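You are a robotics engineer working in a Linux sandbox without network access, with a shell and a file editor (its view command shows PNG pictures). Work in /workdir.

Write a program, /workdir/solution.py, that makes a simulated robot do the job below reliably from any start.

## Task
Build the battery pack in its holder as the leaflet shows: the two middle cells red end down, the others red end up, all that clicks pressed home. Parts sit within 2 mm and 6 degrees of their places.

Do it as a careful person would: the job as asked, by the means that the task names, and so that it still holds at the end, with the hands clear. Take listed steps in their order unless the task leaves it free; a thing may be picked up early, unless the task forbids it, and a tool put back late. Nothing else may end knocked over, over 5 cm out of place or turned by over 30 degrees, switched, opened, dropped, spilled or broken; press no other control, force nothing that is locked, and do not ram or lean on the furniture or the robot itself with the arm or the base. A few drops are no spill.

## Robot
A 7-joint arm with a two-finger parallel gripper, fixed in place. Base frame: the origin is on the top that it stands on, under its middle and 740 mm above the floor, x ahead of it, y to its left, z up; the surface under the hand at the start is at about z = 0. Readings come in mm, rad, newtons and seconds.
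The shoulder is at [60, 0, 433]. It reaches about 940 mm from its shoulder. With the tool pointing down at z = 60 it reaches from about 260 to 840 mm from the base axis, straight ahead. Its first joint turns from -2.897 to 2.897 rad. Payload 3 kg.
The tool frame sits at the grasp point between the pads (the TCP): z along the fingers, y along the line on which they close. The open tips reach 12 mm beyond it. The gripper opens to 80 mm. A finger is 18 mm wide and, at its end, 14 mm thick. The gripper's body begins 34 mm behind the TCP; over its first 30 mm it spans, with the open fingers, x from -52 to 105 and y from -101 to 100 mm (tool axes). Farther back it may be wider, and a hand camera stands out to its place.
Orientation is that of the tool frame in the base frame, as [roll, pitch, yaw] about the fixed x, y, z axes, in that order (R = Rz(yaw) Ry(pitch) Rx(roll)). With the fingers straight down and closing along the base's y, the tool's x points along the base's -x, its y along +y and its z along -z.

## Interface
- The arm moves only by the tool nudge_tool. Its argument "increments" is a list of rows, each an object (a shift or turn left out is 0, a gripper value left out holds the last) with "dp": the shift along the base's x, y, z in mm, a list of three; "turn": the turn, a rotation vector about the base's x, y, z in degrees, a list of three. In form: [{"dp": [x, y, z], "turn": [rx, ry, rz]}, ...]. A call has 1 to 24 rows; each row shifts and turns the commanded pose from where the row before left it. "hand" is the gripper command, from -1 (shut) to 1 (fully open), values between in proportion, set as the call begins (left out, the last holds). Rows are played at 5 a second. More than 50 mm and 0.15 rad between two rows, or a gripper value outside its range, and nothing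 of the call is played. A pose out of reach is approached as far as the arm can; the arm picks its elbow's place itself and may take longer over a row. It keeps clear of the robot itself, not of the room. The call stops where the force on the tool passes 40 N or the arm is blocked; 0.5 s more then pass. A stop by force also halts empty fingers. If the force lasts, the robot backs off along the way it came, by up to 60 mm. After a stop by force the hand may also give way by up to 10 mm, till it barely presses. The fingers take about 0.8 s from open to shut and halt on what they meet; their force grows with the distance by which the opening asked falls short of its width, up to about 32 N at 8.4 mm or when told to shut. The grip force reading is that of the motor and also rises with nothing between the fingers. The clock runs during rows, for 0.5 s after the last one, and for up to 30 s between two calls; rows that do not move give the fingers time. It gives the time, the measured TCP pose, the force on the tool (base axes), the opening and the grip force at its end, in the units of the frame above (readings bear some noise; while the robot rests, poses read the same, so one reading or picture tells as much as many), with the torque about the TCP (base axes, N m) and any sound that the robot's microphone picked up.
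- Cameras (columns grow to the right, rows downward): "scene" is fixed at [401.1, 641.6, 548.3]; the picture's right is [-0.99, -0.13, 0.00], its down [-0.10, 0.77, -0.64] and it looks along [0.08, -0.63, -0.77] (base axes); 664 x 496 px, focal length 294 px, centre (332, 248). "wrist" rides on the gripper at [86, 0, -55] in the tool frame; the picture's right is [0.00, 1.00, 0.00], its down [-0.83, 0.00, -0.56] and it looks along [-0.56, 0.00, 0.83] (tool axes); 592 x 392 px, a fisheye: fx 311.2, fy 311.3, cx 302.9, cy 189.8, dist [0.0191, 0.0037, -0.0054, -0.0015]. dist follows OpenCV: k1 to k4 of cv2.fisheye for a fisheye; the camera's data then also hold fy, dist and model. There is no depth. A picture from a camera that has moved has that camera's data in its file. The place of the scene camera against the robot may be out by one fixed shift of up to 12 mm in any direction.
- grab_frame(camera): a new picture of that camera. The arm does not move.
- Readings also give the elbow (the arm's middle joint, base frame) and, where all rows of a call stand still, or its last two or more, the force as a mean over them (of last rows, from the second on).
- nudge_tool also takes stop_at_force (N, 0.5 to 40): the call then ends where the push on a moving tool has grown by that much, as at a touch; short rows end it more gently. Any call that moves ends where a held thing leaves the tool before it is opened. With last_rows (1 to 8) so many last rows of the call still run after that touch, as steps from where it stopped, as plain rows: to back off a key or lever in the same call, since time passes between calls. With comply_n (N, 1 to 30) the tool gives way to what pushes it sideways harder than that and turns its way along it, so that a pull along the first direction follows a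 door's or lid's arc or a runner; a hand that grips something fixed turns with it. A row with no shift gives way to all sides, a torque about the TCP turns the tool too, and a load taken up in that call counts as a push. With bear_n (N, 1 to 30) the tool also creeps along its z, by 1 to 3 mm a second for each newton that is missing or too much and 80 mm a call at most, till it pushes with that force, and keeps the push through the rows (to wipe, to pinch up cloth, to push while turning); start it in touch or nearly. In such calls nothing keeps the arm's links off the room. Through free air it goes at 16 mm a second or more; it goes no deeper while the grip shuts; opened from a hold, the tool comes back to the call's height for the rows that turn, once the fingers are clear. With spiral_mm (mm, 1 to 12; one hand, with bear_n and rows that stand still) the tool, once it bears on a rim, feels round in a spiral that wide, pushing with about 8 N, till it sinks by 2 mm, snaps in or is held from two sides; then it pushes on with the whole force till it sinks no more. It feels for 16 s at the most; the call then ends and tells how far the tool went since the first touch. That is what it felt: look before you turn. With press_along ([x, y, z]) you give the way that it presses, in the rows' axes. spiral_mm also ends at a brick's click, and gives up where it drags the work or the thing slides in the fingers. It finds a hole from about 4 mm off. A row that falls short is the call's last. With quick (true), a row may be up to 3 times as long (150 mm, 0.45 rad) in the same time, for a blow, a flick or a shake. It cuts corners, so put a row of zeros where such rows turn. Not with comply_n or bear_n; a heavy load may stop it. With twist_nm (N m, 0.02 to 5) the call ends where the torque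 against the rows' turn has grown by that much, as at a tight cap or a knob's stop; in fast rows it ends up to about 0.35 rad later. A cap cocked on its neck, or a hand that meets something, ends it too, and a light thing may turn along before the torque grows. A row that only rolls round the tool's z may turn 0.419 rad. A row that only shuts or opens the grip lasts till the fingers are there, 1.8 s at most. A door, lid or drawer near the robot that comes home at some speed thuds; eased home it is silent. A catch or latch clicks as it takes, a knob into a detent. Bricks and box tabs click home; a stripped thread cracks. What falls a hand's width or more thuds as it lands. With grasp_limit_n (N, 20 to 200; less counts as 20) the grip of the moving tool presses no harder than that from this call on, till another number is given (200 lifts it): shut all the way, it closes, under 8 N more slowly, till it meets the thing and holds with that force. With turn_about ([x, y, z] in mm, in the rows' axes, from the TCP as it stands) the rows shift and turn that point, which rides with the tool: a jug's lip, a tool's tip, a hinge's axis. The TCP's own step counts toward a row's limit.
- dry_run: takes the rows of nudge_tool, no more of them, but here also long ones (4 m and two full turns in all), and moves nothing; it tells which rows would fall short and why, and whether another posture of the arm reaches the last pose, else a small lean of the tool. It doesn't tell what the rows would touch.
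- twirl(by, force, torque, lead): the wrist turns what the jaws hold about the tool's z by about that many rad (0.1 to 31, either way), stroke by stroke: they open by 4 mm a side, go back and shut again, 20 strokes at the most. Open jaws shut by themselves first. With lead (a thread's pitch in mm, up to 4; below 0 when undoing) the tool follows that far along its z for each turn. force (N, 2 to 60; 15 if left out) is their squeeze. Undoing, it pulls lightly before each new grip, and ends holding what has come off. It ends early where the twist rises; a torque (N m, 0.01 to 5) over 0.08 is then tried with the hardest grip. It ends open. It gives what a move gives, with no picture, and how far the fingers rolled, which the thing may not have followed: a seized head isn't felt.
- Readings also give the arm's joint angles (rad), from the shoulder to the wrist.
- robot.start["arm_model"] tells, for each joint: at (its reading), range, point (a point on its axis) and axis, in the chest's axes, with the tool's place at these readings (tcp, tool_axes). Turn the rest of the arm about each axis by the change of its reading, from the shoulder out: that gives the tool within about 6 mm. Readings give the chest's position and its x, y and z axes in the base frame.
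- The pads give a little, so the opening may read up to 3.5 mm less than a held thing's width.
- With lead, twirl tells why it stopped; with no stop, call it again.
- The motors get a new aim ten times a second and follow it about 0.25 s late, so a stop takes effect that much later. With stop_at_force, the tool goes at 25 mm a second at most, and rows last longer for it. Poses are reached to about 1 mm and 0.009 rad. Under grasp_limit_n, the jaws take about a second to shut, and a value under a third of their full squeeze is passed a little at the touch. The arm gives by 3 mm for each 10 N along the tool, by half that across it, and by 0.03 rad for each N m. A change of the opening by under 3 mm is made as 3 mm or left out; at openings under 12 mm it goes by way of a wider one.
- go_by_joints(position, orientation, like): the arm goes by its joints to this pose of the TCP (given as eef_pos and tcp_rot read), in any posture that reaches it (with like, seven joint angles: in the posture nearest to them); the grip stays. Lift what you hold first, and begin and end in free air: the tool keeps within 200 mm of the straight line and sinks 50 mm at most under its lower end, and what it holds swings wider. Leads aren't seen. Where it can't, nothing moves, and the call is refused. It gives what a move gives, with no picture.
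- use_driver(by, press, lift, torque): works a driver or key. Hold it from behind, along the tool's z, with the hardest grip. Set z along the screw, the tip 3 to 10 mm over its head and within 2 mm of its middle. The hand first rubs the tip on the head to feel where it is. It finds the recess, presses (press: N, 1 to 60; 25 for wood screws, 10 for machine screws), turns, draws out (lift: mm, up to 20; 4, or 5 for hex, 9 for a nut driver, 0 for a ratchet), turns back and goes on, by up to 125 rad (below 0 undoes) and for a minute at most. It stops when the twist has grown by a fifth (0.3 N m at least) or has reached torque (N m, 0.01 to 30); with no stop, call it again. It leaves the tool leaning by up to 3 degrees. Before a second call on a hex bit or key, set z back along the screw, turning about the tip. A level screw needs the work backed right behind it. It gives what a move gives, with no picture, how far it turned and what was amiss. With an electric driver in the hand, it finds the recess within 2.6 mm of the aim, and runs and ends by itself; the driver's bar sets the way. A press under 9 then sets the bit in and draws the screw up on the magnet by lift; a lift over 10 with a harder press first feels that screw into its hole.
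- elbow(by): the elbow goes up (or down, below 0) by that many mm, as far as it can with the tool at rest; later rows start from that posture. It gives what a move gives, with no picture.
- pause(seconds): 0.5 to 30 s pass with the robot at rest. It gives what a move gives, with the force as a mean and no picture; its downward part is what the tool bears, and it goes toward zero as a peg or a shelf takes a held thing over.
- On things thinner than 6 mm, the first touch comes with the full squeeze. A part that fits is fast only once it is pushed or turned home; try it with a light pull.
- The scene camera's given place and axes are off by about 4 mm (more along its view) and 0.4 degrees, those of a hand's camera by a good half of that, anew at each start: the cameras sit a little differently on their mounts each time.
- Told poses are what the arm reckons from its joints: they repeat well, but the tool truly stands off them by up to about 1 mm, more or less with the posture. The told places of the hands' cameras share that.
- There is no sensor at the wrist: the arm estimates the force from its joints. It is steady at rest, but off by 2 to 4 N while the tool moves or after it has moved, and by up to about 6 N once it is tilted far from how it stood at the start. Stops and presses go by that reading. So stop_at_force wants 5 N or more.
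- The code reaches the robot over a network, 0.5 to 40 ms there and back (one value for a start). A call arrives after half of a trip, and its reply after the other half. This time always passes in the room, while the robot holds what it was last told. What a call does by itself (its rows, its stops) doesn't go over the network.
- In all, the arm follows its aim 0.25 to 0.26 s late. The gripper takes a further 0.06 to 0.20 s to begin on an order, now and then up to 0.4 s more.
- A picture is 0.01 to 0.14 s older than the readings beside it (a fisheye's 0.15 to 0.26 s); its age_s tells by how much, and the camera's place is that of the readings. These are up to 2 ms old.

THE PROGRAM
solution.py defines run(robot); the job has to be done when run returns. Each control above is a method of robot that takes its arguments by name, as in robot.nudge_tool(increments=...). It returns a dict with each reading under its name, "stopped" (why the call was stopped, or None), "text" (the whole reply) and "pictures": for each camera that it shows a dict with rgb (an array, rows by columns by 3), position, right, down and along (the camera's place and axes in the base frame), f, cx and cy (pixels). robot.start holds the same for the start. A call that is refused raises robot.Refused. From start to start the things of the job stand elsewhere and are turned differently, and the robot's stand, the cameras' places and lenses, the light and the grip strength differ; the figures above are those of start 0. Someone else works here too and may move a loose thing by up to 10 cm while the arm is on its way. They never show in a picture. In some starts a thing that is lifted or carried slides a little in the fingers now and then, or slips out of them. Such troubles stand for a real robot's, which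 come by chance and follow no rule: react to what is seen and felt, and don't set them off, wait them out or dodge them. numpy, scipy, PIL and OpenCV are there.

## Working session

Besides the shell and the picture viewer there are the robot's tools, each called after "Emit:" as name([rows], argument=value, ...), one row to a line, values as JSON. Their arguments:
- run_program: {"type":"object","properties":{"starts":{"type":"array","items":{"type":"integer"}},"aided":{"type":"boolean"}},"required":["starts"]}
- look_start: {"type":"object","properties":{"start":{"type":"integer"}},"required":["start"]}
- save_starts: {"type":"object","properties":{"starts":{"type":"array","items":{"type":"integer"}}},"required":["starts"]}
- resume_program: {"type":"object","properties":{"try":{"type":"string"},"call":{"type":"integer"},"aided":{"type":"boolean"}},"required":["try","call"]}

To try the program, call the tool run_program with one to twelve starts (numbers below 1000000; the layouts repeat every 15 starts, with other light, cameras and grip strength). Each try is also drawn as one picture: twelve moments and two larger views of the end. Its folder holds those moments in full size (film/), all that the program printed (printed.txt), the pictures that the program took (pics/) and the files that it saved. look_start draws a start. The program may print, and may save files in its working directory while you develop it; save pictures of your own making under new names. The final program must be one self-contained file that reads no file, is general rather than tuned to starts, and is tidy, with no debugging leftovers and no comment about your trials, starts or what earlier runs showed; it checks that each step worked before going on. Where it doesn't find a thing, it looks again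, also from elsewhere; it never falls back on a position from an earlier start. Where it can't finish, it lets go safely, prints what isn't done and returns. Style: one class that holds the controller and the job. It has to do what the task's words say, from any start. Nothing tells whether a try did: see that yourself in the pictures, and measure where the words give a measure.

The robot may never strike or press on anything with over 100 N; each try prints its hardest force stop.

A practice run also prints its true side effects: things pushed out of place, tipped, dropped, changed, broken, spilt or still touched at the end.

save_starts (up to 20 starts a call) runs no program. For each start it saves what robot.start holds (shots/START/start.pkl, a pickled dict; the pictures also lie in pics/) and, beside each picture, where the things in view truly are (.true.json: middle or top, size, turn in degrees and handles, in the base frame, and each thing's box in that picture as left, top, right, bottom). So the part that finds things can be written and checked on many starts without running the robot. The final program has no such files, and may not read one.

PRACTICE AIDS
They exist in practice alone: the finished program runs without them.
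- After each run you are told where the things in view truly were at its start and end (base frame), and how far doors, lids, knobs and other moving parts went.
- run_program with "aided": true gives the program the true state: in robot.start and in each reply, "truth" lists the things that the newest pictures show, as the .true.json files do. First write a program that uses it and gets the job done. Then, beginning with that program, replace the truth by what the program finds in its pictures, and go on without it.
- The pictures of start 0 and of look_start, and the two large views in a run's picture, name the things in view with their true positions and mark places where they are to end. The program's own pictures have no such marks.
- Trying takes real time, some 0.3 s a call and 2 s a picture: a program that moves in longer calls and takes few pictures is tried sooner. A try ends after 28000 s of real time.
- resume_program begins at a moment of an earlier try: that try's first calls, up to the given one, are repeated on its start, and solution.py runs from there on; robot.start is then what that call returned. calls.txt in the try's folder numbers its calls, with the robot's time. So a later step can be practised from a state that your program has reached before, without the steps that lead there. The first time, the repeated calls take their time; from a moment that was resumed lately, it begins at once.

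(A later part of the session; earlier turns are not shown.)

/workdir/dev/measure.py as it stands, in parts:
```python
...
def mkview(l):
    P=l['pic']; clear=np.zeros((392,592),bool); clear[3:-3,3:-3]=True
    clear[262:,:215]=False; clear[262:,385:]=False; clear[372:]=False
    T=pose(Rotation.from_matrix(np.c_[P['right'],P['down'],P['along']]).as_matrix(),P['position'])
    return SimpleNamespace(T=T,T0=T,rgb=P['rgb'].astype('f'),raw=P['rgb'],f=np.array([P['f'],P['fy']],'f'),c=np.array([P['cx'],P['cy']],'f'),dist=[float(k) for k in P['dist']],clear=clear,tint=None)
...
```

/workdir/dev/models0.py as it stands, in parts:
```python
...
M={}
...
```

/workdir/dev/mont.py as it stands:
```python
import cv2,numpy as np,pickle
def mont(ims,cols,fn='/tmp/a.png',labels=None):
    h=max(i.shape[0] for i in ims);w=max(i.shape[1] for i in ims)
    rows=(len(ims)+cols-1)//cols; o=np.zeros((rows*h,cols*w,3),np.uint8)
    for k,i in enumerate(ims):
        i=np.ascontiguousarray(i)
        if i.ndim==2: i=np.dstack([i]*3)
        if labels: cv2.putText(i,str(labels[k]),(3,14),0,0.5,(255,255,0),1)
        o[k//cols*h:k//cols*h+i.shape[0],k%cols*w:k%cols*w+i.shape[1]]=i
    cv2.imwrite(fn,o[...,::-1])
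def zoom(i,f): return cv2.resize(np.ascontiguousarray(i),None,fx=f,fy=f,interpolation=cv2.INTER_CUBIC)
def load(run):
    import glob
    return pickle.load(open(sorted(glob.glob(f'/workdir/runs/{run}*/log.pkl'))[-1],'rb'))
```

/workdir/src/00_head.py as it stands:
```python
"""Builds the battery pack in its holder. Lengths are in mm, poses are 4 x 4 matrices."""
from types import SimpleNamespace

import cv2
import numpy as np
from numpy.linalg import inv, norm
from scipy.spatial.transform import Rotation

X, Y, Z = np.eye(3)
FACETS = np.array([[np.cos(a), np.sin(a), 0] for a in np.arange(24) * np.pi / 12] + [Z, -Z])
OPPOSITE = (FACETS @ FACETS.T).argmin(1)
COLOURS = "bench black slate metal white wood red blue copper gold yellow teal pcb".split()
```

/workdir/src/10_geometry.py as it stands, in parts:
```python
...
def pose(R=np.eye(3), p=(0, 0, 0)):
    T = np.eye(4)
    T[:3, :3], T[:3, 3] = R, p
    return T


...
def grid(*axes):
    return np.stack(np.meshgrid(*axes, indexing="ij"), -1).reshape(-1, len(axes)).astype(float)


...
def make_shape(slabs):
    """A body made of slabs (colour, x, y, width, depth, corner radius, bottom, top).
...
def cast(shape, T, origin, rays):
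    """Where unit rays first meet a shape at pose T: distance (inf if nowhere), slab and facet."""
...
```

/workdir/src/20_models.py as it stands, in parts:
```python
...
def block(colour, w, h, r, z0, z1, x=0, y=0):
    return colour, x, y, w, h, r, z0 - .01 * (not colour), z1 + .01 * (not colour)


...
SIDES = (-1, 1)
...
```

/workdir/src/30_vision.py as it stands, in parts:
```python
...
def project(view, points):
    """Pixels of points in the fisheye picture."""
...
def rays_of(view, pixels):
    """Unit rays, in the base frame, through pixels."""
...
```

```bash
cd /workdir; cat dev/measure.py; ls runs/004_start0 runs/004_start0/pics start0/pics; cat start0/pics/000_wrist.json; ls shots/0
```

```text
import sys; sys.path.insert(0,'/workdir/dev')
from mont import *
for f in ('src/00_head.py','src/10_geometry.py','src/30_vision.py','dev/models0.py'): exec(open('/workdir/'+f).read())
np.set_printoptions(precision=2,suppress=True,linewidth=200)
def mkview(l):
    P=l['pic']; clear=np.zeros((392,592),bool); clear[3:-3,3:-3]=True
    clear[262:,:215]=False; clear[262:,385:]=False; clear[372:]=False
    T=pose(Rotation.from_matrix(np.c_[P['right'],P['down'],P['along']]).as_matrix(),P['position'])
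    return SimpleNamespace(T=T,T0=T,rgb=P['rgb'].astype('f'),raw=P['rgb'],f=np.array([P['f'],P['fy']],'f'),c=np.array([P['cx'],P['cy']],'f'),dist=[float(k) for k in P['dist']],clear=clear,tint=None)
def draw(view,shape,T,z=2,r=None,others=()):
    e=model_edges(shape,T,view,others); c=project(view,apply(T,shape.middle)); r=r or int(shape.radius*311/norm(apply(T,shape.middle)-view.T[:3,3]))+6
    z=z if z>10 else z*2*r; k=z/(2*r)
    im=cv2.warpAffine(view.raw,np.array([[k,0,-k*(c[0]-r)],[0,k,-k*(c[1]-r)]]),(int(z),int(z)),flags=cv2.INTER_CUBIC); im=(255*(im/255.)**.7).astype('uint8')
    for p,pl in zip(e.pixel,e.plain): cv2.circle(im,tuple(((p-c+r)*k*16).astype(int)),8,(255,255,0) if pl else (255,0,255),-1,cv2.LINE_AA,4)
    return im
def bundle(objs,views,par,free_dims,spans,cam=np.zeros(6)):
    """objs: list of dict(name,T,views idx,flat); per-view position slack"""
    names=sorted({o['name'] for o in objs}); keys=[(n,k) for n in names for k in par[n] if free_dims(n,k)]
    n0=6+6*len(objs); n1=n0+len(keys); N=n1+3*len(views); slack=np.zeros((len(views),3))
    for span in spans:
        for v,s in zip(views,slack): v.T=shifted(v.T0@pose(Rotation.from_rotvec(cam[3:]).as_matrix(),cam[:3]),s)
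        sh={n:make_shape(M[n][1](SimpleNamespace(**par[n]))) for n in names}
        dsz={(n,k):(np.array([s[1:] for s in M[n][1](SimpleNamespace(**{**par[n],k:par[n][k]+1}))],float)-sh[n].size) for n,k in keys}
        terms=[]
        for i,o in enumerate(objs):
            s=sh[o['name']]
            for j in o['views']:
                v=views[j]; e=find_edges(s,o['T'],v,[(sh[p['name']],p['T']) for p in objs if p is not o and p['name']!='tray' and norm(p['T'][:3,3]-o['T'][:3,3])<110],span)
                if e is None: continue
                J=np.zeros((len(e.gain),N)); R=v.T[:3,:3]
                J[:,:3]=-e.gain@R; J[:,3:6]=-np.cross(e.where-v.T[:3,3],e.gain)@R
                J[:,6+6*i:9+6*i]=e.gain; J[:,9+6*i:12+6*i]=np.cross(e.where-o['T'][:3,3],e.gain); J[:,n1+3*j:n1+3*j+3]=-e.gain
                sl=e.local[:,6].astype(int); S=s.size[sl]; g=e.gain@o['T'][:3,:3]
                for m,(n,k) in enumerate(keys):
                    if n!=o['name']: continue
                    D=dsz[n,k][sl]; rel=(e.local[:,:2]-S[:,:2])/(S[:,2:4]/2); f=((e.local[:,2]-S[:,5])/(S[:,6]-S[:,5]))
                    J[:,n0+m]=((D[:,:2]+rel*D[:,2:4]/2)*g[:,:2]).sum(1)+(D[:,5]*(1-f)+D[:,6]*f)*g[:,2]
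                terms.append((e,J))
        W=np.zeros(N); x0=np.zeros(N); W[:3]=1/3**2; W[3:6]=1/.005**2; x0[:6]=-cam
        for i,o in enumerate(objs):
            W[6+6*i:12+6*i]=[.01,.01,.01,1,1,1]
            if o.get('z') is not None:
                W[8+6*i]=100; x0[8+6*i]=o['z']-o['T'][2,3]; W[9+6*i:11+6*i]=1e6; x0[9+6*i:11+6*i]=np.cross(o['T'][:3,:3]@o.get('up',Z),Z)[:2]
        W[n0:n1]=1; W[n1:]=1/.5**2; x0[n1:]=-slack.ravel(); x=np.zeros(N)
        for sp in np.geomspace(max(span/2,1),max(.7,span/6),5):
            H=np.diag(W); b=W*x0; rs=[]
            for e,J in terms:
                r,w=match_edges(e,J@x,sp); w=w/sp**2*2; H+=J.T@(J*w[:,None]); b+=J.T@(w*r); rs.append((w,(r-J@x)))
            x=np.linalg.solve(H,b)
        cam=cam+x[:6]; slack+=x[n1:].reshape(-1,3)
        for i,o in enumerate(objs): o['T']=nudged(o['T'],x[6+6*i:12+6*i],o['T'][:3,3])
        for m,(n,k) in enumerate(keys): par[n][k]+=x[n0+m]
    w=np.concatenate([a for a,b in rs]); r=np.concatenate([b for a,b in rs])
    print('rms',np.sqrt((w*r*r).sum()/w.sum()),'cam',cam[:3],np.degrees(cam[3:]),'slack',slack.std(0))
    return cam,{n:make_shape(M[n][1](SimpleNamespace(**par[n]))) for n in names}
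def flat(x,y,yaw,z=0): return pose(turn(Z,yaw),[x,y,z])
if __name__=='__main__':
    L=load('008'); views=[mkview(l) for l in L]; par={n:dict(M[n][0]) for n in M}
    I=dict(foot=flat(680,-171,169),lower=flat(413,-155,-54),upper=flat(283,95,139),narrow=flat(539,-88,18),board=flat(464,-357,16),cell=flat(581,-196,0),ind=flat(658,-553,179),insul=flat(815,-352,135,16),wide=flat(231,-140,-46))
    def loc(c,u,v): return np.array(c)+turn(Z,-45)[:2,:2]@[u,v]
    I['holder']=flat(*loc((527,-236),9.7,-13.7),135); I['lid']=flat(*loc((444,-1),14.5,-17.5),-45+107.5); I['rack']=flat(*loc((623,-420),9,-17),-45); I['tray']=flat(*loc((727,-261),68,-4),135)
    v=[views[i] for i,l in enumerate(L) if l['name']=='cap'][0]
    def dark(v):
        m=(cv2.blur(v.raw,(5,5)).astype(int)@[1,-1,0]>-8)[110:262,200:400]; n,lab,st,ce=cv2.connectedComponentsWithStats(m.astype('uint8')); k=1+st[1:,4].argmax(); r=rays_of(v,ce[k]+[200,110]); return v.T[:3,3]+r*(6-v.T[2,3])/r[2]
    c=dark(v); print(c); I['cap']=flat(c[0],c[1],0)
    objs=[]
    for n,T in I.items():
        objs.append(dict(name=n,T=T,z=T[2,3] if n!='insul' else None,views=[j for j,v in enumerate(views) if norm(v.T[:3,3]-T[:3,3])<250 and lookup(v.clear,project(v,T[:3,3]))]))
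    for n,R,c,m in (('sleeve',turn(Z,155)@turn(X,-90),(272,-58,28),36.5),('fuse',turn(Z,113)@turn(Y,-90),(468,-226,13),9)):
        T=pose(R,np.array(c)-R@[0,0,m]); objs.append(dict(name=n,T=T,views=[j for j,v in enumerate(views) if norm(v.T[:3,3]-T[:3,3])<250 and lookup(v.clear,project(v,T[:3,3]))]))
    for o in objs:
        o['views']=[j for j in o['views'] if abs(project(views[j],apply(o['T'],[0,0,5]))-[303,190]).max()<170]
    cam,sh=bundle([o for o in objs if o['name'] in('lower','narrow','board','cell','upper')],views,par,lambda n,k:0,[10,6,4])
    cam,sh=bundle(objs,views,par,lambda n,k:0,[12,10,6],cam)
    fixed=lambda n,k:(n in('lower','upper','insul','sleeve') and k in 'wh') or (n,k) in(('cell','t'),('sleeve','t'),('upper','sk'),('fuse','bw'))
    cam,sh=bundle(objs,views,par,lambda n,k:not fixed(n,k),[6,6,4,4,3,3],cam)
    for n in par: print(n,{k:round(float(v),2) for k,v in par[n].items()})
    for o in objs: print(o['name'],len(o['views']),apply(o['T'],sh[o['name']].middle),end='; ')
    mont([draw(views[min(o['views'],key=lambda j:norm(views[j].T[:3,3]-o['T'][:3,3])+.5*norm(project(views[j],o['T'][:3,3])-[303,190]))],sh[o['name']],o['T'],330) for o in objs],6)
    pickle.dump((objs,cam,par),open('/tmp/m1.pkl','wb'))
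runs/004_start0:
calls.txt
film
film.png
log.pkl
pics
printed.txt
solution.py

runs/004_start0/pics:
000_scene.json
000_scene.png
000_wrist.json
000_wrist.png
004_wrist.json
004_wrist.png
006_wrist.json
006_wrist.png
008_wrist.json
008_wrist.png
010_wrist.json
010_wrist.png
013_wrist.json
013_wrist.png
015_wrist.json
015_wrist.png
017_wrist.json
017_wrist.png
019_wrist.json
019_wrist.png
022_wrist.json
022_wrist.png
024_wrist.json
024_wrist.png
026_wrist.json
026_wrist.png
028_wrist.json
028_wrist.png
031_wrist.json
031_wrist.png
033_wrist.json
033_wrist.png
035_wrist.json
035_wrist.png
041_wrist.json
041_wrist.png
046_wrist.json
046_wrist.png
051_wrist.json
051_wrist.png
056_wrist.json
056_wrist.png
061_wrist.json
061_wrist.png
066_wrist.json
066_wrist.png
070_wrist.json
070_wrist.png
076_wrist.json
076_wrist.png
081_wrist.json
081_wrist.png
086_wrist.json
086_wrist.png
091_wrist.json
091_wrist.png
096_wrist.json
096_wrist.png
101_wrist.json
101_wrist.png
106_wrist.json
106_wrist.png
111_wrist.json
111_wrist.png
116_wrist.json
116_wrist.png
120_wrist.json
120_wrist.png
125_wrist.json
125_wrist.png
130_wrist.json
130_wrist.png
135_wrist.json
135_wrist.png
140_wrist.json
140_wrist.png
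144_wrist.json
144_wrist.png
149_wrist.json
149_wrist.png
153_wrist.json
153_wrist.png
157_wrist.json
157_wrist.png
161_wrist.json
161_wrist.png
166_wrist.json
166_wrist.png
170_wrist.json
170_wrist.png
175_wrist.json
175_wrist.png
180_wrist.json
180_wrist.png
184_wrist.json
184_wrist.png
189_wrist.json
189_wrist.png
193_wrist.json
193_wrist.png
197_wrist.json
197_wrist.png
202_wrist.json
202_wrist.png
206_wrist.json
206_wrist.png
211_wrist.json
211_wrist.png
215_wrist.json
215_wrist.png
219_wrist.json
219_wrist.png
224_wrist.json
224_wrist.png

start0/pics:
000_scene.json
000_scene.png
000_wrist.json
000_wrist.png
{"position": [237.3, 363.4, 294.1], "right": [-0.0004, 1.0, 0.0004], "down": [0.8262, 0.0002, 0.5634], "along": [0.5634, 0.0006, -0.8262], "f": 311.2, "cx": 302.9, "cy": 189.8, "fy": 311.3, "dist": [0.0191, 0.0037, -0.0054, -0.0015], "model": "fisheye", "age_s": 0.224}pics
start.pkl
```

View /workdir/start0/pics/000_scene.png

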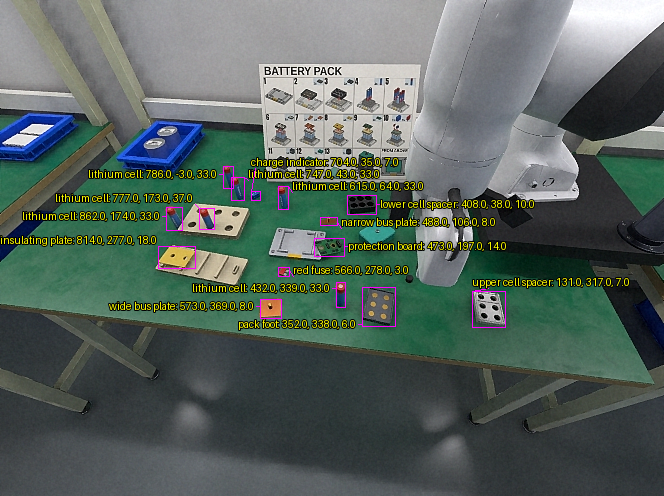

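```bash
cd /workdir; cat > /tmp/t.py <<'E'
import sys; sys.path.insert(0,'dev')
from mont import *
L=load('004'); print([(i,l['name']) for i,l in enumerate(L)])
L=load('008'); print([(i,l['name']) for i,l in enumerate(L)])
E
python /tmp/t.py; cat dev/cam.py; python -c "
import pickle
d=pickle.load(open('shots/0/start.pkl','rb')); print(d.keys()); print(d['arm_model']); print(d['text'][:1500])"
```

```text
[(0, 'leaf1'), (1, 'leaf2'), (2, 'leaf3'), (3, 'leaf4'), (4, 'leaf5'), (5, 'leaf6'), (6, 'leaf7'), (7, 'leaf8'), (8, 'leaf9'), (9, 'leaf10'), (10, 'leaf11'), (11, 'leaf12'), (12, 'leaf13'), (13, 'leaf14'), (14, 'leaf15'), (15, 'holder'), (16, 'holder'), (17, 'holder'), (18, 'lid'), (19, 'lid'), (20, 'lid'), (21, 'cap'), (22, 'cap'), (23, 'cap'), (24, 'foot'), (25, 'foot'), (26, 'foot'), (27, 'lower'), (28, 'lower'), (29, 'lower'), (30, 'cell'), (31, 'cell'), (32, 'cell'), (33, 'upper'), (34, 'upper'), (35, 'wide'), (36, 'wide'), (37, 'wide'), (38, 'narrow'), (39, 'narrow'), (40, 'narrow'), (41, 'board'), (42, 'board'), (43, 'board'), (44, 'fuse'), (45, 'fuse'), (46, 'fuse'), (47, 'ind'), (48, 'ind'), (49, 'sleeve'), (50, 'sleeve'), (51, 'insul'), (52, 'slot'), (53, 'slot'), (54, 'slot')]
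[(0, 'holder'), (1, 'holder'), (2, 'holder'), (3, 'holder'), (4, 'holder'), (5, 'lid'), (6, 'lid'), (7, 'lid'), (8, 'lid'), (9, 'lid'), (10, 'lid'), (11, 'lid'), (12, 'lid'), (13, 'lid'), (14, 'cap'), (15, 'cap'), (16, 'cap'), (17, 'cap'), (18, 'cap'), (19, 'cap'), (20, 'foot'), (21, 'foot'), (22, 'foot'), (23, 'foot'), (24, 'foot'), (25, 'foot'), (26, 'foot'), (27, 'lower'), (28, 'lower'), (29, 'lower'), (30, 'lower'), (31, 'lower'), (32, 'lower'), (33, 'lower'), (34, 'lower'), (35, 'lower'), (36, 'upper'), (37, 'narrow'), (38, 'narrow'), (39, 'narrow'), (40, 'narrow'), (41, 'narrow'), (42, 'narrow'), (43, 'board'), (44, 'board'), (45, 'board'), (46, 'board'), (47, 'board'), (48, 'board'), (49, 'fuse'), (50, 'fuse'), (51, 'fuse'), (52, 'fuse'), (53, 'fuse'), (54, 'fuse'), (55, 'cell'), (56, 'cell'), (57, 'cell'), (58, 'cell'), (59, 'cell'), (60, 'cell'), (61, 'cell'), (62, 'cell'), (63, 'cell'), (64, 'cell'), (65, 'ind'), (66, 'insul'), (67, 'sleeve'), (68, 'sleeve'), (69, 'tray'), (70, 'tray'), (71, 'tray'), (72, 'tray'), (73, 'tray'), (74, 'tray'), (75, 'tray'), (76, 'tray'), (77, 'rack'), (78, 'rack'), (79, 'rack'), (80, 'rack'), (81, 'rack'), (82, 'rack'), (83, 'rack'), (84, 'rack')]
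import numpy as np, cv2
def proj(P,X):
    d=(np.asarray(X,float)-P['position'])@np.array([P['right'],P['down'],P['along']]).T
    r=np.hypot(d[...,0],d[...,1])+1e-9; t=np.arctan2(r,d[...,2]); k=P['dist']
    s=t*(1+t*t*(k[0]+t*t*(k[1]+t*t*(k[2]+t*t*k[3]))))/r
    return np.stack([d[...,0]*s*P['f']+P['cx'],d[...,1]*s*P['fy']+P['cy']],-1)
def ortho(P,c,yaw,z,w,h,s=6,grid=True):
    u=(np.arange(w*s)+.5)/s-w/2; v=h/2-(np.arange(h*s)+.5)/s; U,V=np.meshgrid(u,v); a=np.radians(yaw)
    X=np.dstack([c[0]+U*np.cos(a)-V*np.sin(a),c[1]+U*np.sin(a)+V*np.cos(a),0*U+z]); m=proj(P,X).astype('f')
    o=cv2.remap(P['rgb'],m[...,0],m[...,1],cv2.INTER_CUBIC)
    o=(255*(o/255.)**.7).astype('uint8')
    if grid:
        for x in range(-(w//20)*10,w//2+1,10):
            for y in range(-(h//20)*10,h//2+1,10): cv2.circle(o,(int((x+w/2)*s),int((h/2-y)*s)),1,(255,0,255) if x or y else (255,255,0),-1)
    return o
dict_keys(['stopped', 'text', 'time_s', 'eef_pos', 'tcp_rot', 'ft_force', 'wrist_torque', 'gripper_width', 'gripper_force', 'joint angles', 'elbow', 'chest position', 'chest axes', 'pictures', 'arm_model'])
{'at': [0.92572, 0.06056, 0.02164, 2.57523, -0.00279, 0.5058, 0.95016], 'range': [[-2.86234, 2.86234], [-1.72788, 1.72788], [-2.86234, 2.86234], [0.10472, 3.03687], [-2.86234, 2.86234], [-0.57596, 3.12414], [-3.64774, 2.07694]], 'point': [[60.0, 0.0, 0.0], [60.0, 0.0, 0.0], [71.5, 15.3, 315.5], [119.6, 82.2, 310.5], [270.0, 292.0, 14.5], [270.0, 292.0, 14.5], [321.2, 363.6, -92.5]], 'axis': [[0.0, 0.0, 1.0], [-0.7991, 0.6012, 0.0], [0.0364, 0.0484, 0.9982], [-0.8119, 0.5838, 0.0013], [0.2819, 0.3941, -0.8748], [-0.8133, 0.5818, 0.0], [0.0, 0.0, -1.0]], 'slides': [False, False, False, False, False, False, False], 'tcp': [321.2, 363.6, -192.5], 'tool_axes': [[-1.0, 0.0004, 0.0], [0.0004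, 1.0, 0.0], [0.0, 0.0, -1.0]]}
time_s: 0.0
eef_pos: [321.3, 363.5, 240.5]
tcp_rot: [3.141, 0.0, 3.142]
ft_force: [0.0, 0.0, 0.0]
wrist_torque: [0.0, 0.0, 0.0]
gripper_width: 80.1
gripper_force: 0.1
joint angles: [0.925, 0.061, 0.021, 2.574, -0.003, 0.506, 0.949]
elbow: [119.9, 82.1, 743.1]
chest position: [-0.1, -0.1, 433.0]
chest axes: [[1.0, 0.0, 0.0], [0.0, 1.0, 0.0], [0.0, 0.0, 1.0]]
```

```bash
cd /workdir; cat > /tmp/t.py <<'E'
import sys; sys.path.insert(0,'dev')
from mont import *
L=load('004')
mont([zoom(L[i]['pic']['rgb'][60:290,180:430],1.6) for i in (3,5,6,7,8,9,10,11,12,13,14,1)],4,'/tmp/a.png')
L=load('008')
mont([zoom(L[i]['pic']['rgb'][100:280,210:400],1.7) for i in (0,5,8,12,14,18,20,27,36,37,43,46,49,52,55,65,66,67,68,77)],5,'/tmp/b.png')
E
python /tmp/t.py
```

```text
(no output)
```

View /tmp/a.png

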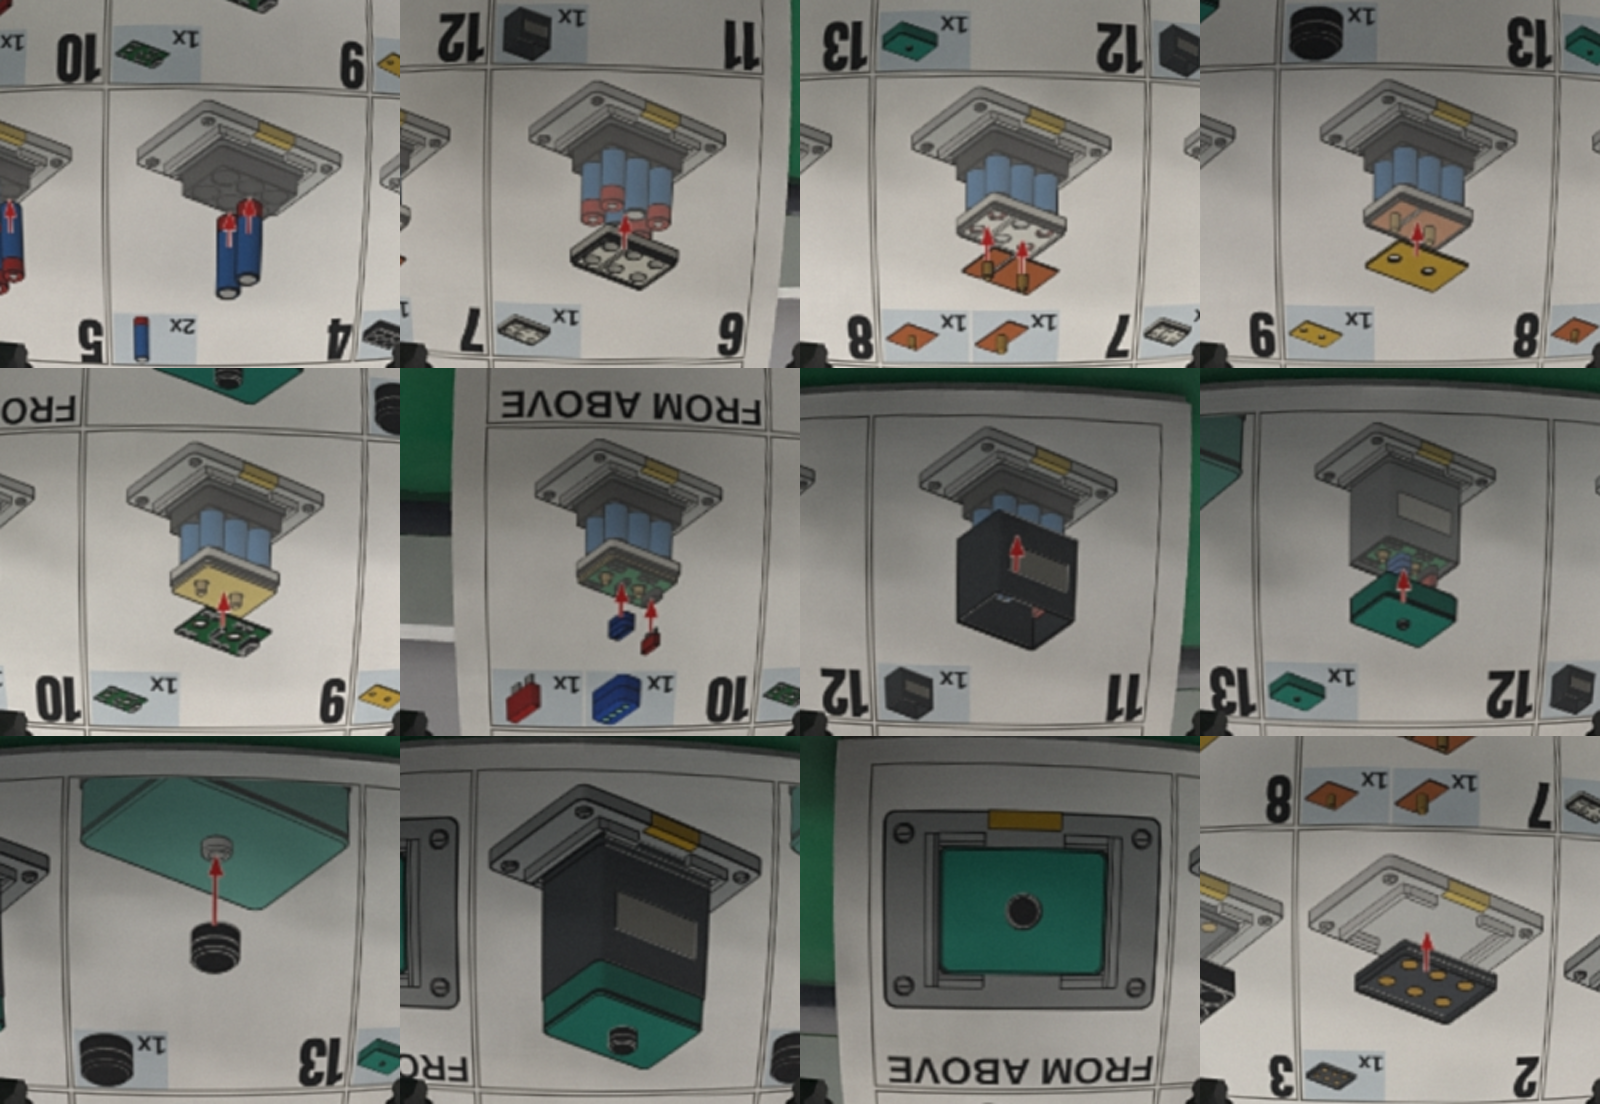

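View /tmp/b.png

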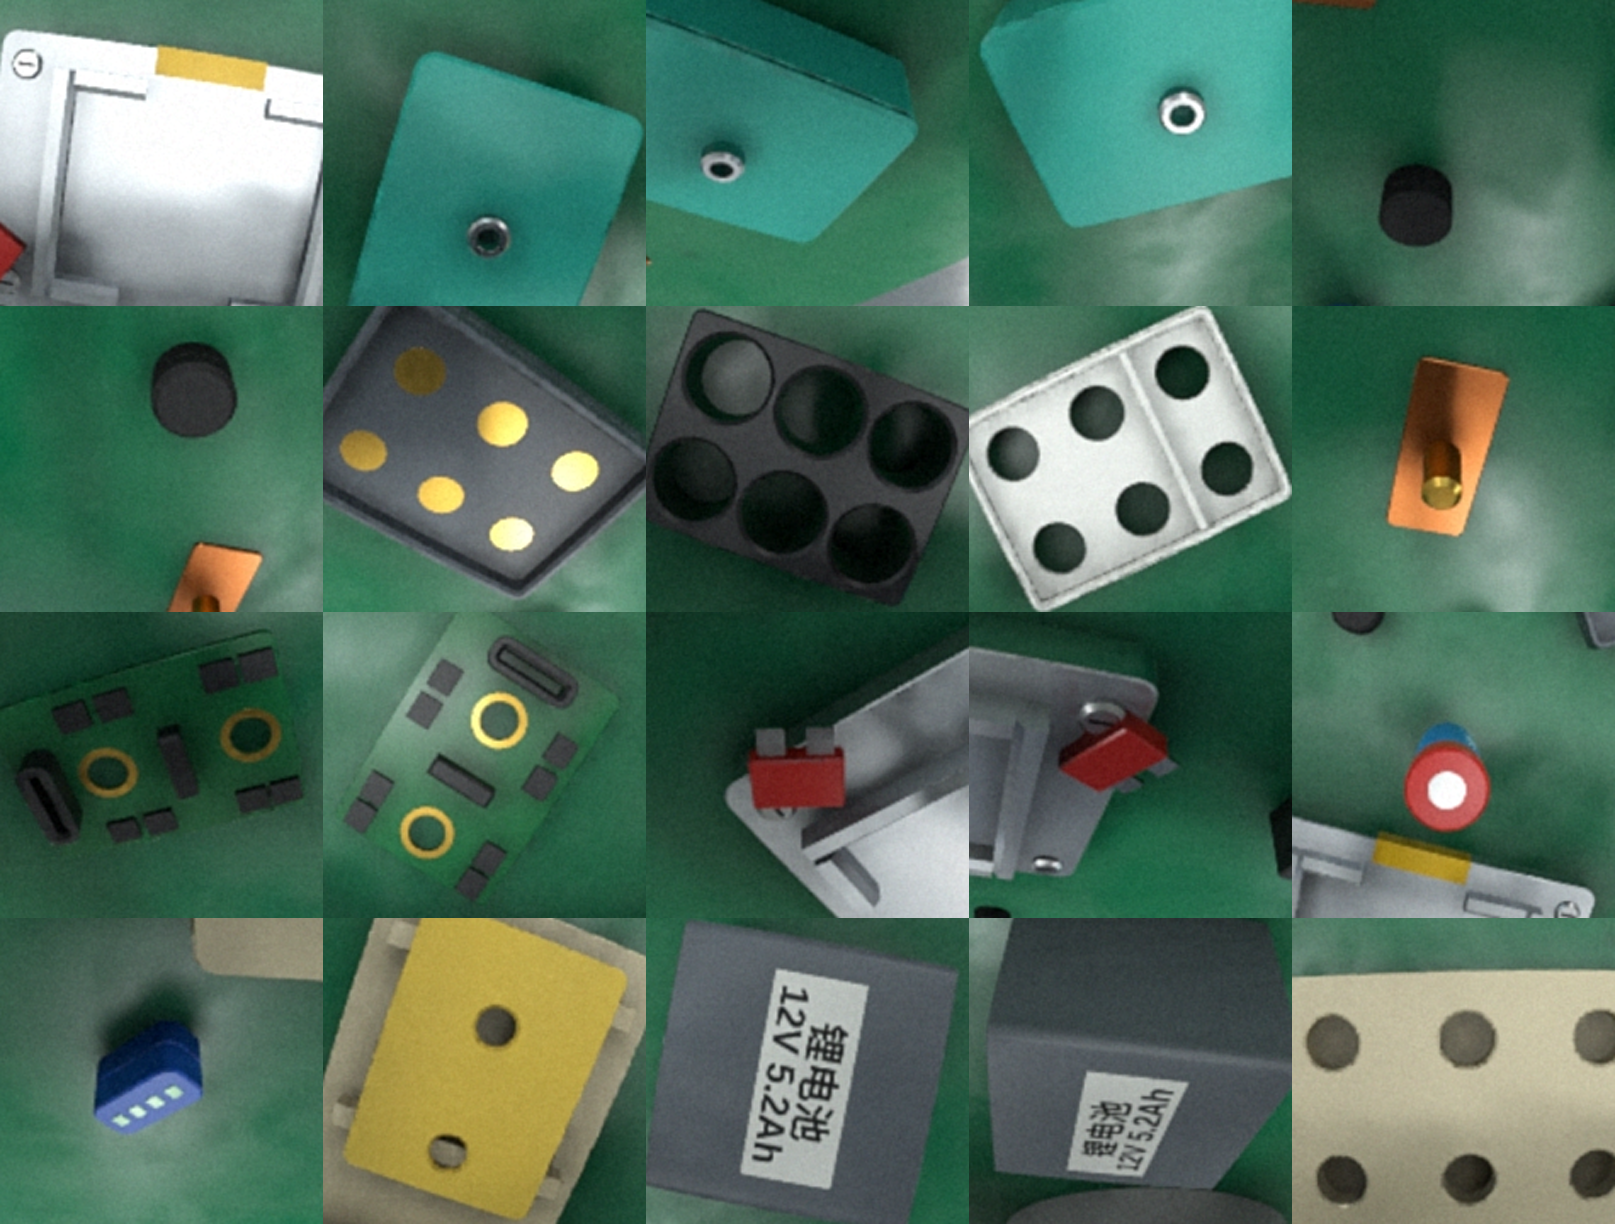

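```bash
cd /workdir; cat > /tmp/t.py <<'E'
import sys; sys.path.insert(0,'dev')
from mont import *
L=pickle.load(open('runs/009_start6/log.pkl','rb'))
mont([L[i]['pic']['rgb'] for i in range(1,10)],3,'/tmp/a.png')
E
python /tmp/t.py
```

```text
(no output)
```

View /tmp/a.png

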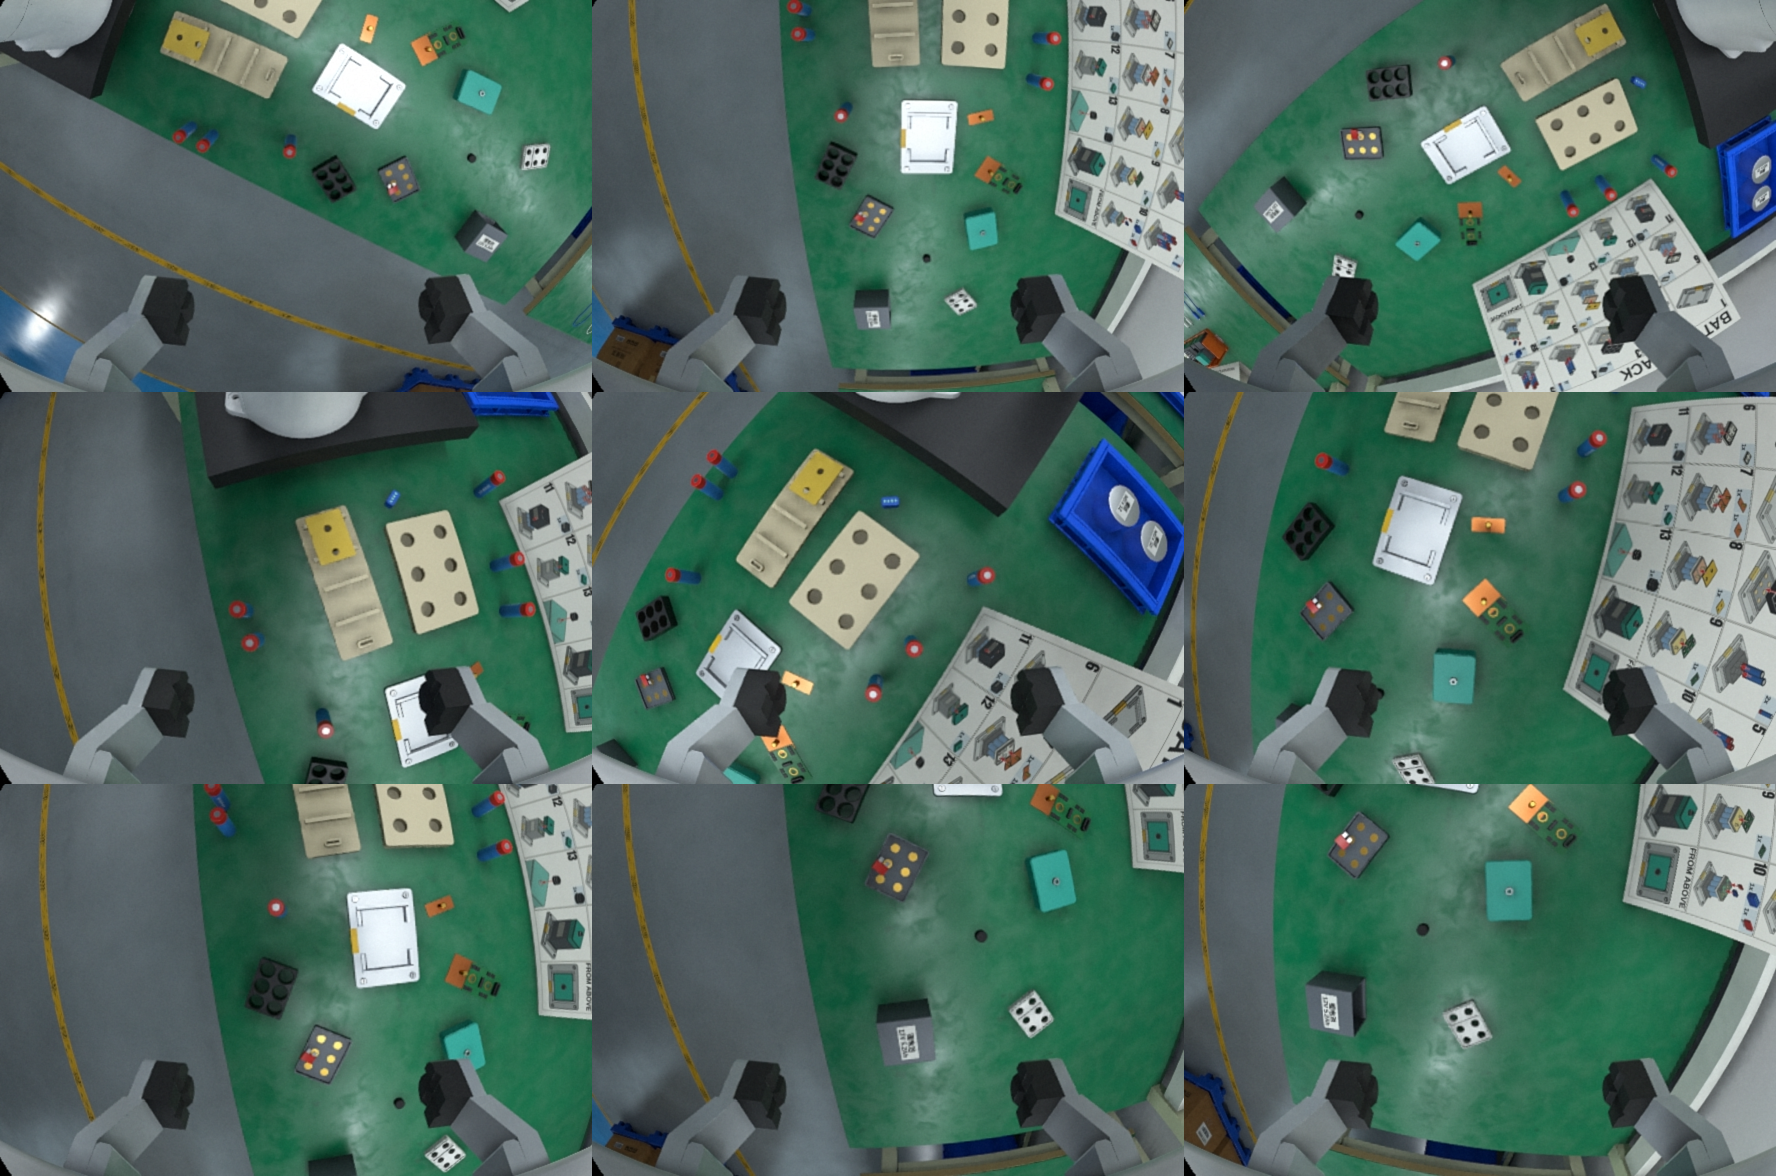

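```bash
cd /workdir; cat > /tmp/t.py <<'E'
exec(open('/workdir/dev/measure.py').read().split("if __name__")[0])
exec(open('/workdir/src/20_models.py').read())
L=load('005'); print([(l['name'],round(l['w'])) for l in L])
def hand(w):
    s=[]
    for k in SIDES:
        s+=[block("black",18,14,0,-8,12.3,y=k*(w/2+7)),block("metal",21,17,0,-22,-8,y=k*(w/2+10.5)),block("metal",22,26,0,-34,-22,y=k*(w/2+13))]
    s+=[block("white",62,202,25,-100,-34)]
    return make_shape(s)
ims=[]
for l in L[:4]:
    v=mkview(l); v.clear[:]=True; T=pose(l['R'],l['p']); sh=hand(l['w'])
    px=grid(np.arange(592),np.arange(392)); d,sl,f=cast(sh,T,v.T[:3,3],rays_of(v,px)); m=np.isfinite(d).reshape(592,392).T
    im=zoom((255*(v.raw/255.)**.7).astype('uint8')[230:,:],1.5); mm=cv2.resize(m[230:].astype('uint8'),im.shape[1::-1],interpolation=0)
    c,_=cv2.findContours(mm,0,1); cv2.drawContours(im,c,-1,(255,0,255),1); ims.append(im)
L=pickle.load(open('runs/009_start6/log.pkl','rb'))
P=make_shape([block("black",400,330,0,75,100,x=-70)])
for i in (4,5):
    v=mkview(L[i]); im=zoom((255*(v.raw/255.)**.5).astype('uint8')[:162],1.5)
    for p in project(v,P.rims[:,:3]): cv2.circle(im,tuple((p*1.5).astype(int)),1,(255,0,255),-1)
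    ims.append(im)
mont(ims,2)
E
python /tmp/t.py
```

```text
[('hand', 80), ('hand', 80), ('hand', 80), ('hand', 80), ('hand', 80), ('hand', 80), ('shut', 0), ('20', 20), ('50', 50), ('80', 80)]Traceback (most recent call last):
  File "/tmp/t.py", line 12, in <module>
    v=mkview(l); v.clear[:]=True; T=pose(l['R'],l['p']); sh=hand(l['w'])
  File "<string>", line 9, in mkview
KeyError: 'fy'
```

View /tmp/a.png

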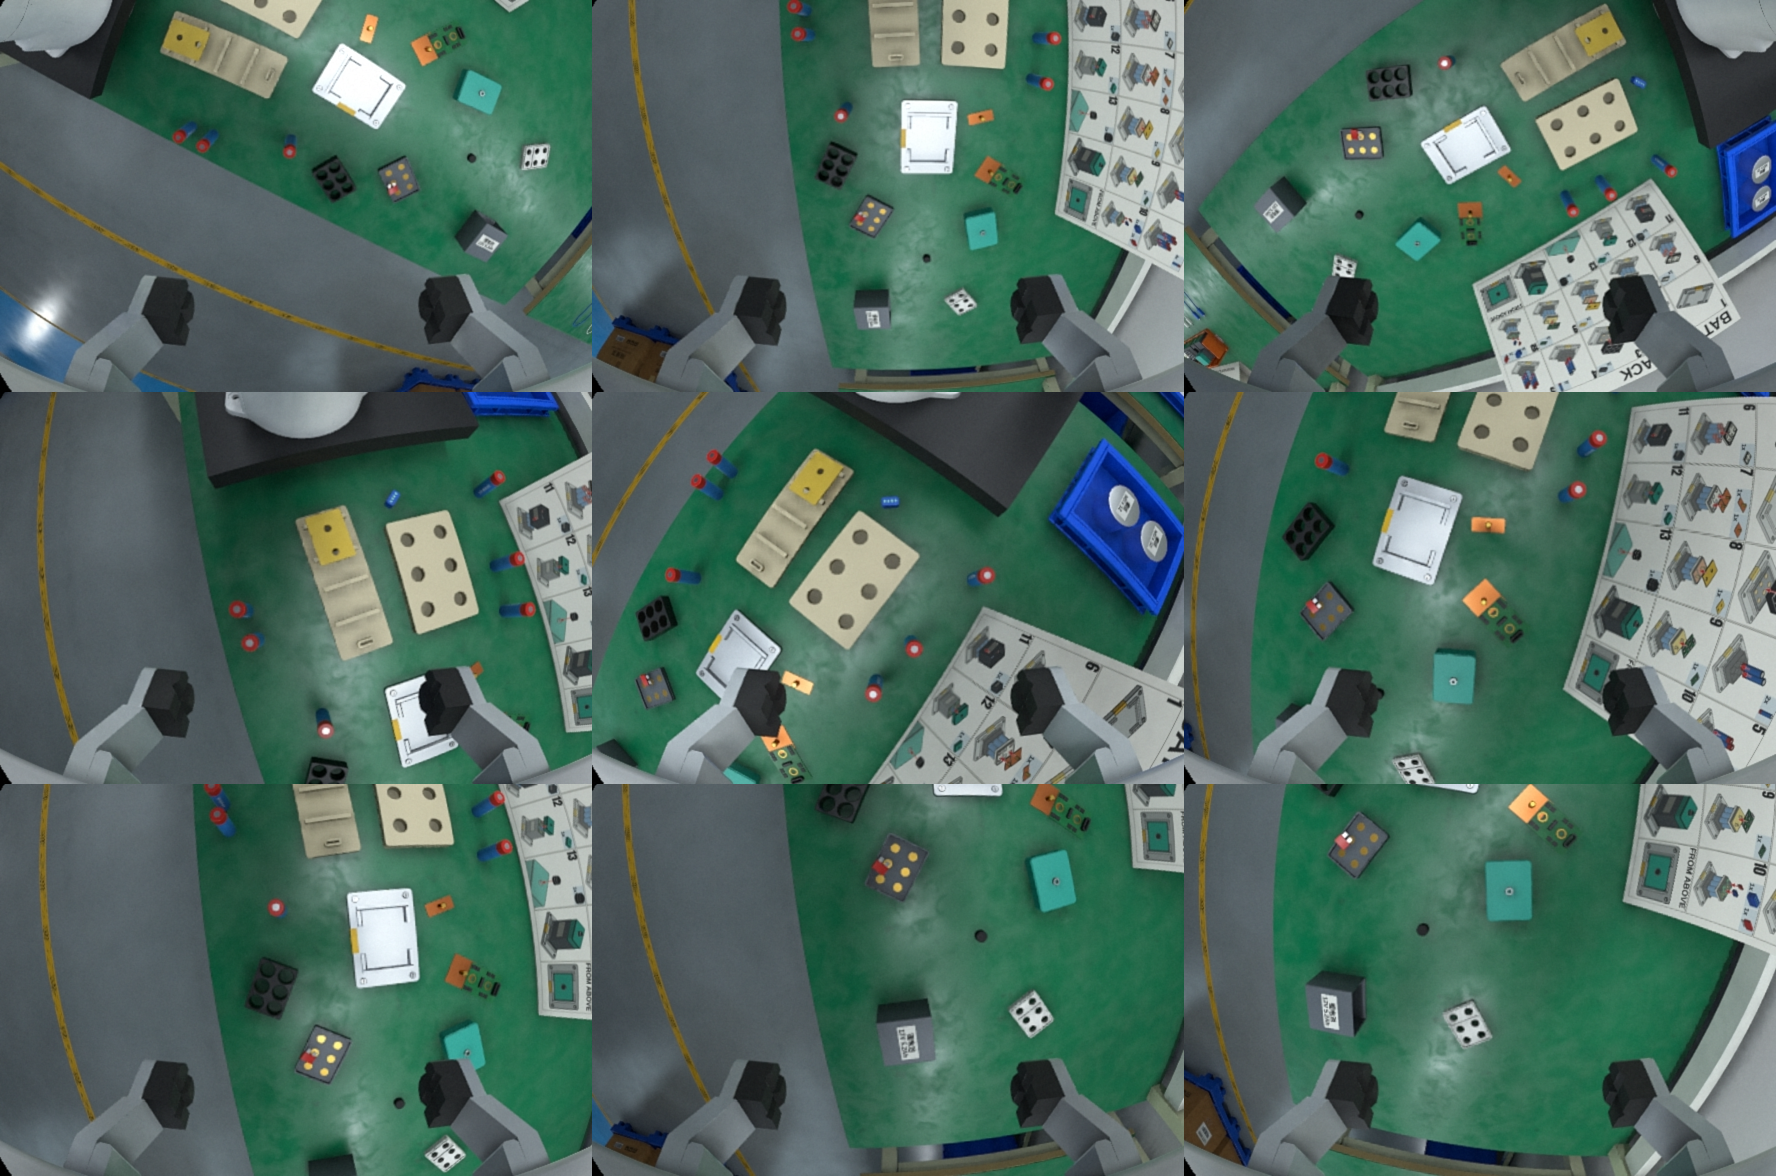

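```bash
cd /workdir; sed -i 's/L\[:4\]/L[6:]/' /tmp/t.py; python /tmp/t.py
```

```text
[('hand', 80), ('hand', 80), ('hand', 80), ('hand', 80), ('hand', 80), ('hand', 80), ('shut', 0), ('20', 20), ('50', 50), ('80', 80)]
```

View /tmp/a.png

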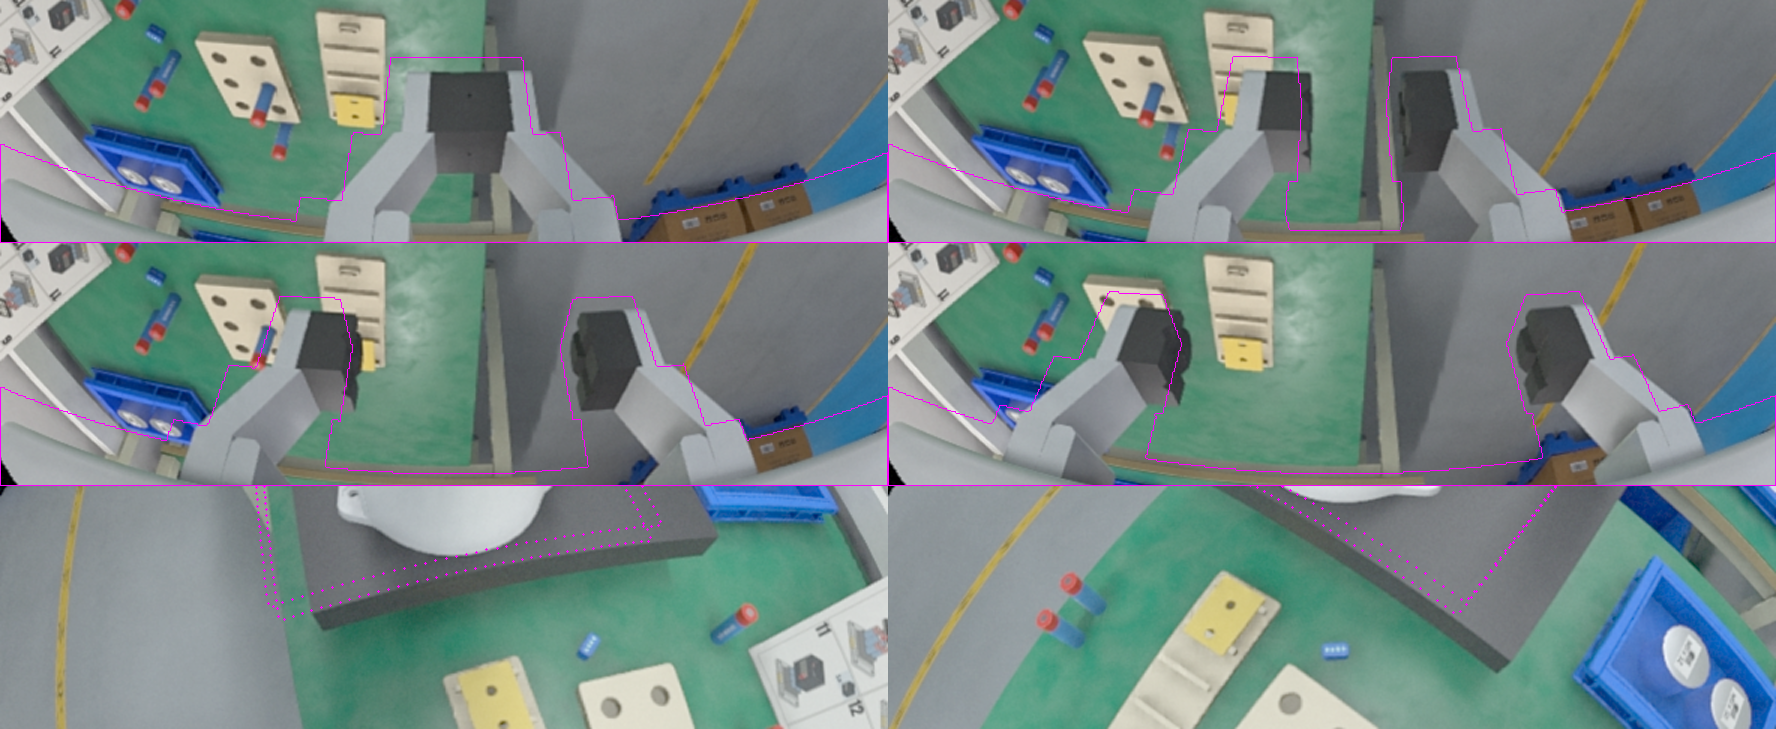

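```bash
cd /workdir; cat > /tmp/t2.py <<'E'
exec(open('/workdir/dev/measure.py').read().split("if __name__")[0])
exec(open('/workdir/src/20_models.py').read())
L=pickle.load(open('runs/009_start6/log.pkl','rb'))
def tri(obs):
    A=np.zeros((3,3));b=np.zeros(3)
    for i,p in obs:
        v=mkview(L[i]); r=rays_of(v,np.array(p,float)); M=np.eye(3)-np.outer(r,r); A+=M; b+=M@v.T[:3,3]
    return np.linalg.solve(A,b)
a=tri([(4,(478.7,34)),(5,(414,116))]); b=tri([(4,(470.7,46.7)),(5,(406.7,124.7))]); print(a,b)
v=mkview(L[4])
for p,z in (((206.7,84),a[2]),((215.3,96),b[2])):
    r=rays_of(v,np.array(p)); print(v.T[:3,3]+r*(z-v.T[2,3])/r[2])
ims=[]
for s in (0,1,3,6,8,13):
    L=pickle.load(open(f'runs/009_start{s}/log.pkl','rb'))
    P=make_shape([block("black",400,340,0,b[2],a[2],x=a[0]-200,y=a[1]-170)])
    V=sorted([mkview(l) for l in L[1:10]],key=lambda v:norm(project(v,np.array([150,0,100.]))-[303,150]))[:2]
    for v in V:
        im=(255*(v.raw/255.)**.5).astype('uint8')[:260].copy()
        for p in project(v,P.rims[:,:3]): cv2.circle(im,tuple((p).astype(int)),1,(255,0,255),-1)
        ims.append(im)
mont(ims,3)
E
python /tmp/t2.py
```

```text
[148.7  214.23 103.73] [150.03 216.32  74.06]
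[ 147.34 -132.27  103.73]
[ 149.67 -130.72   74.06]
```

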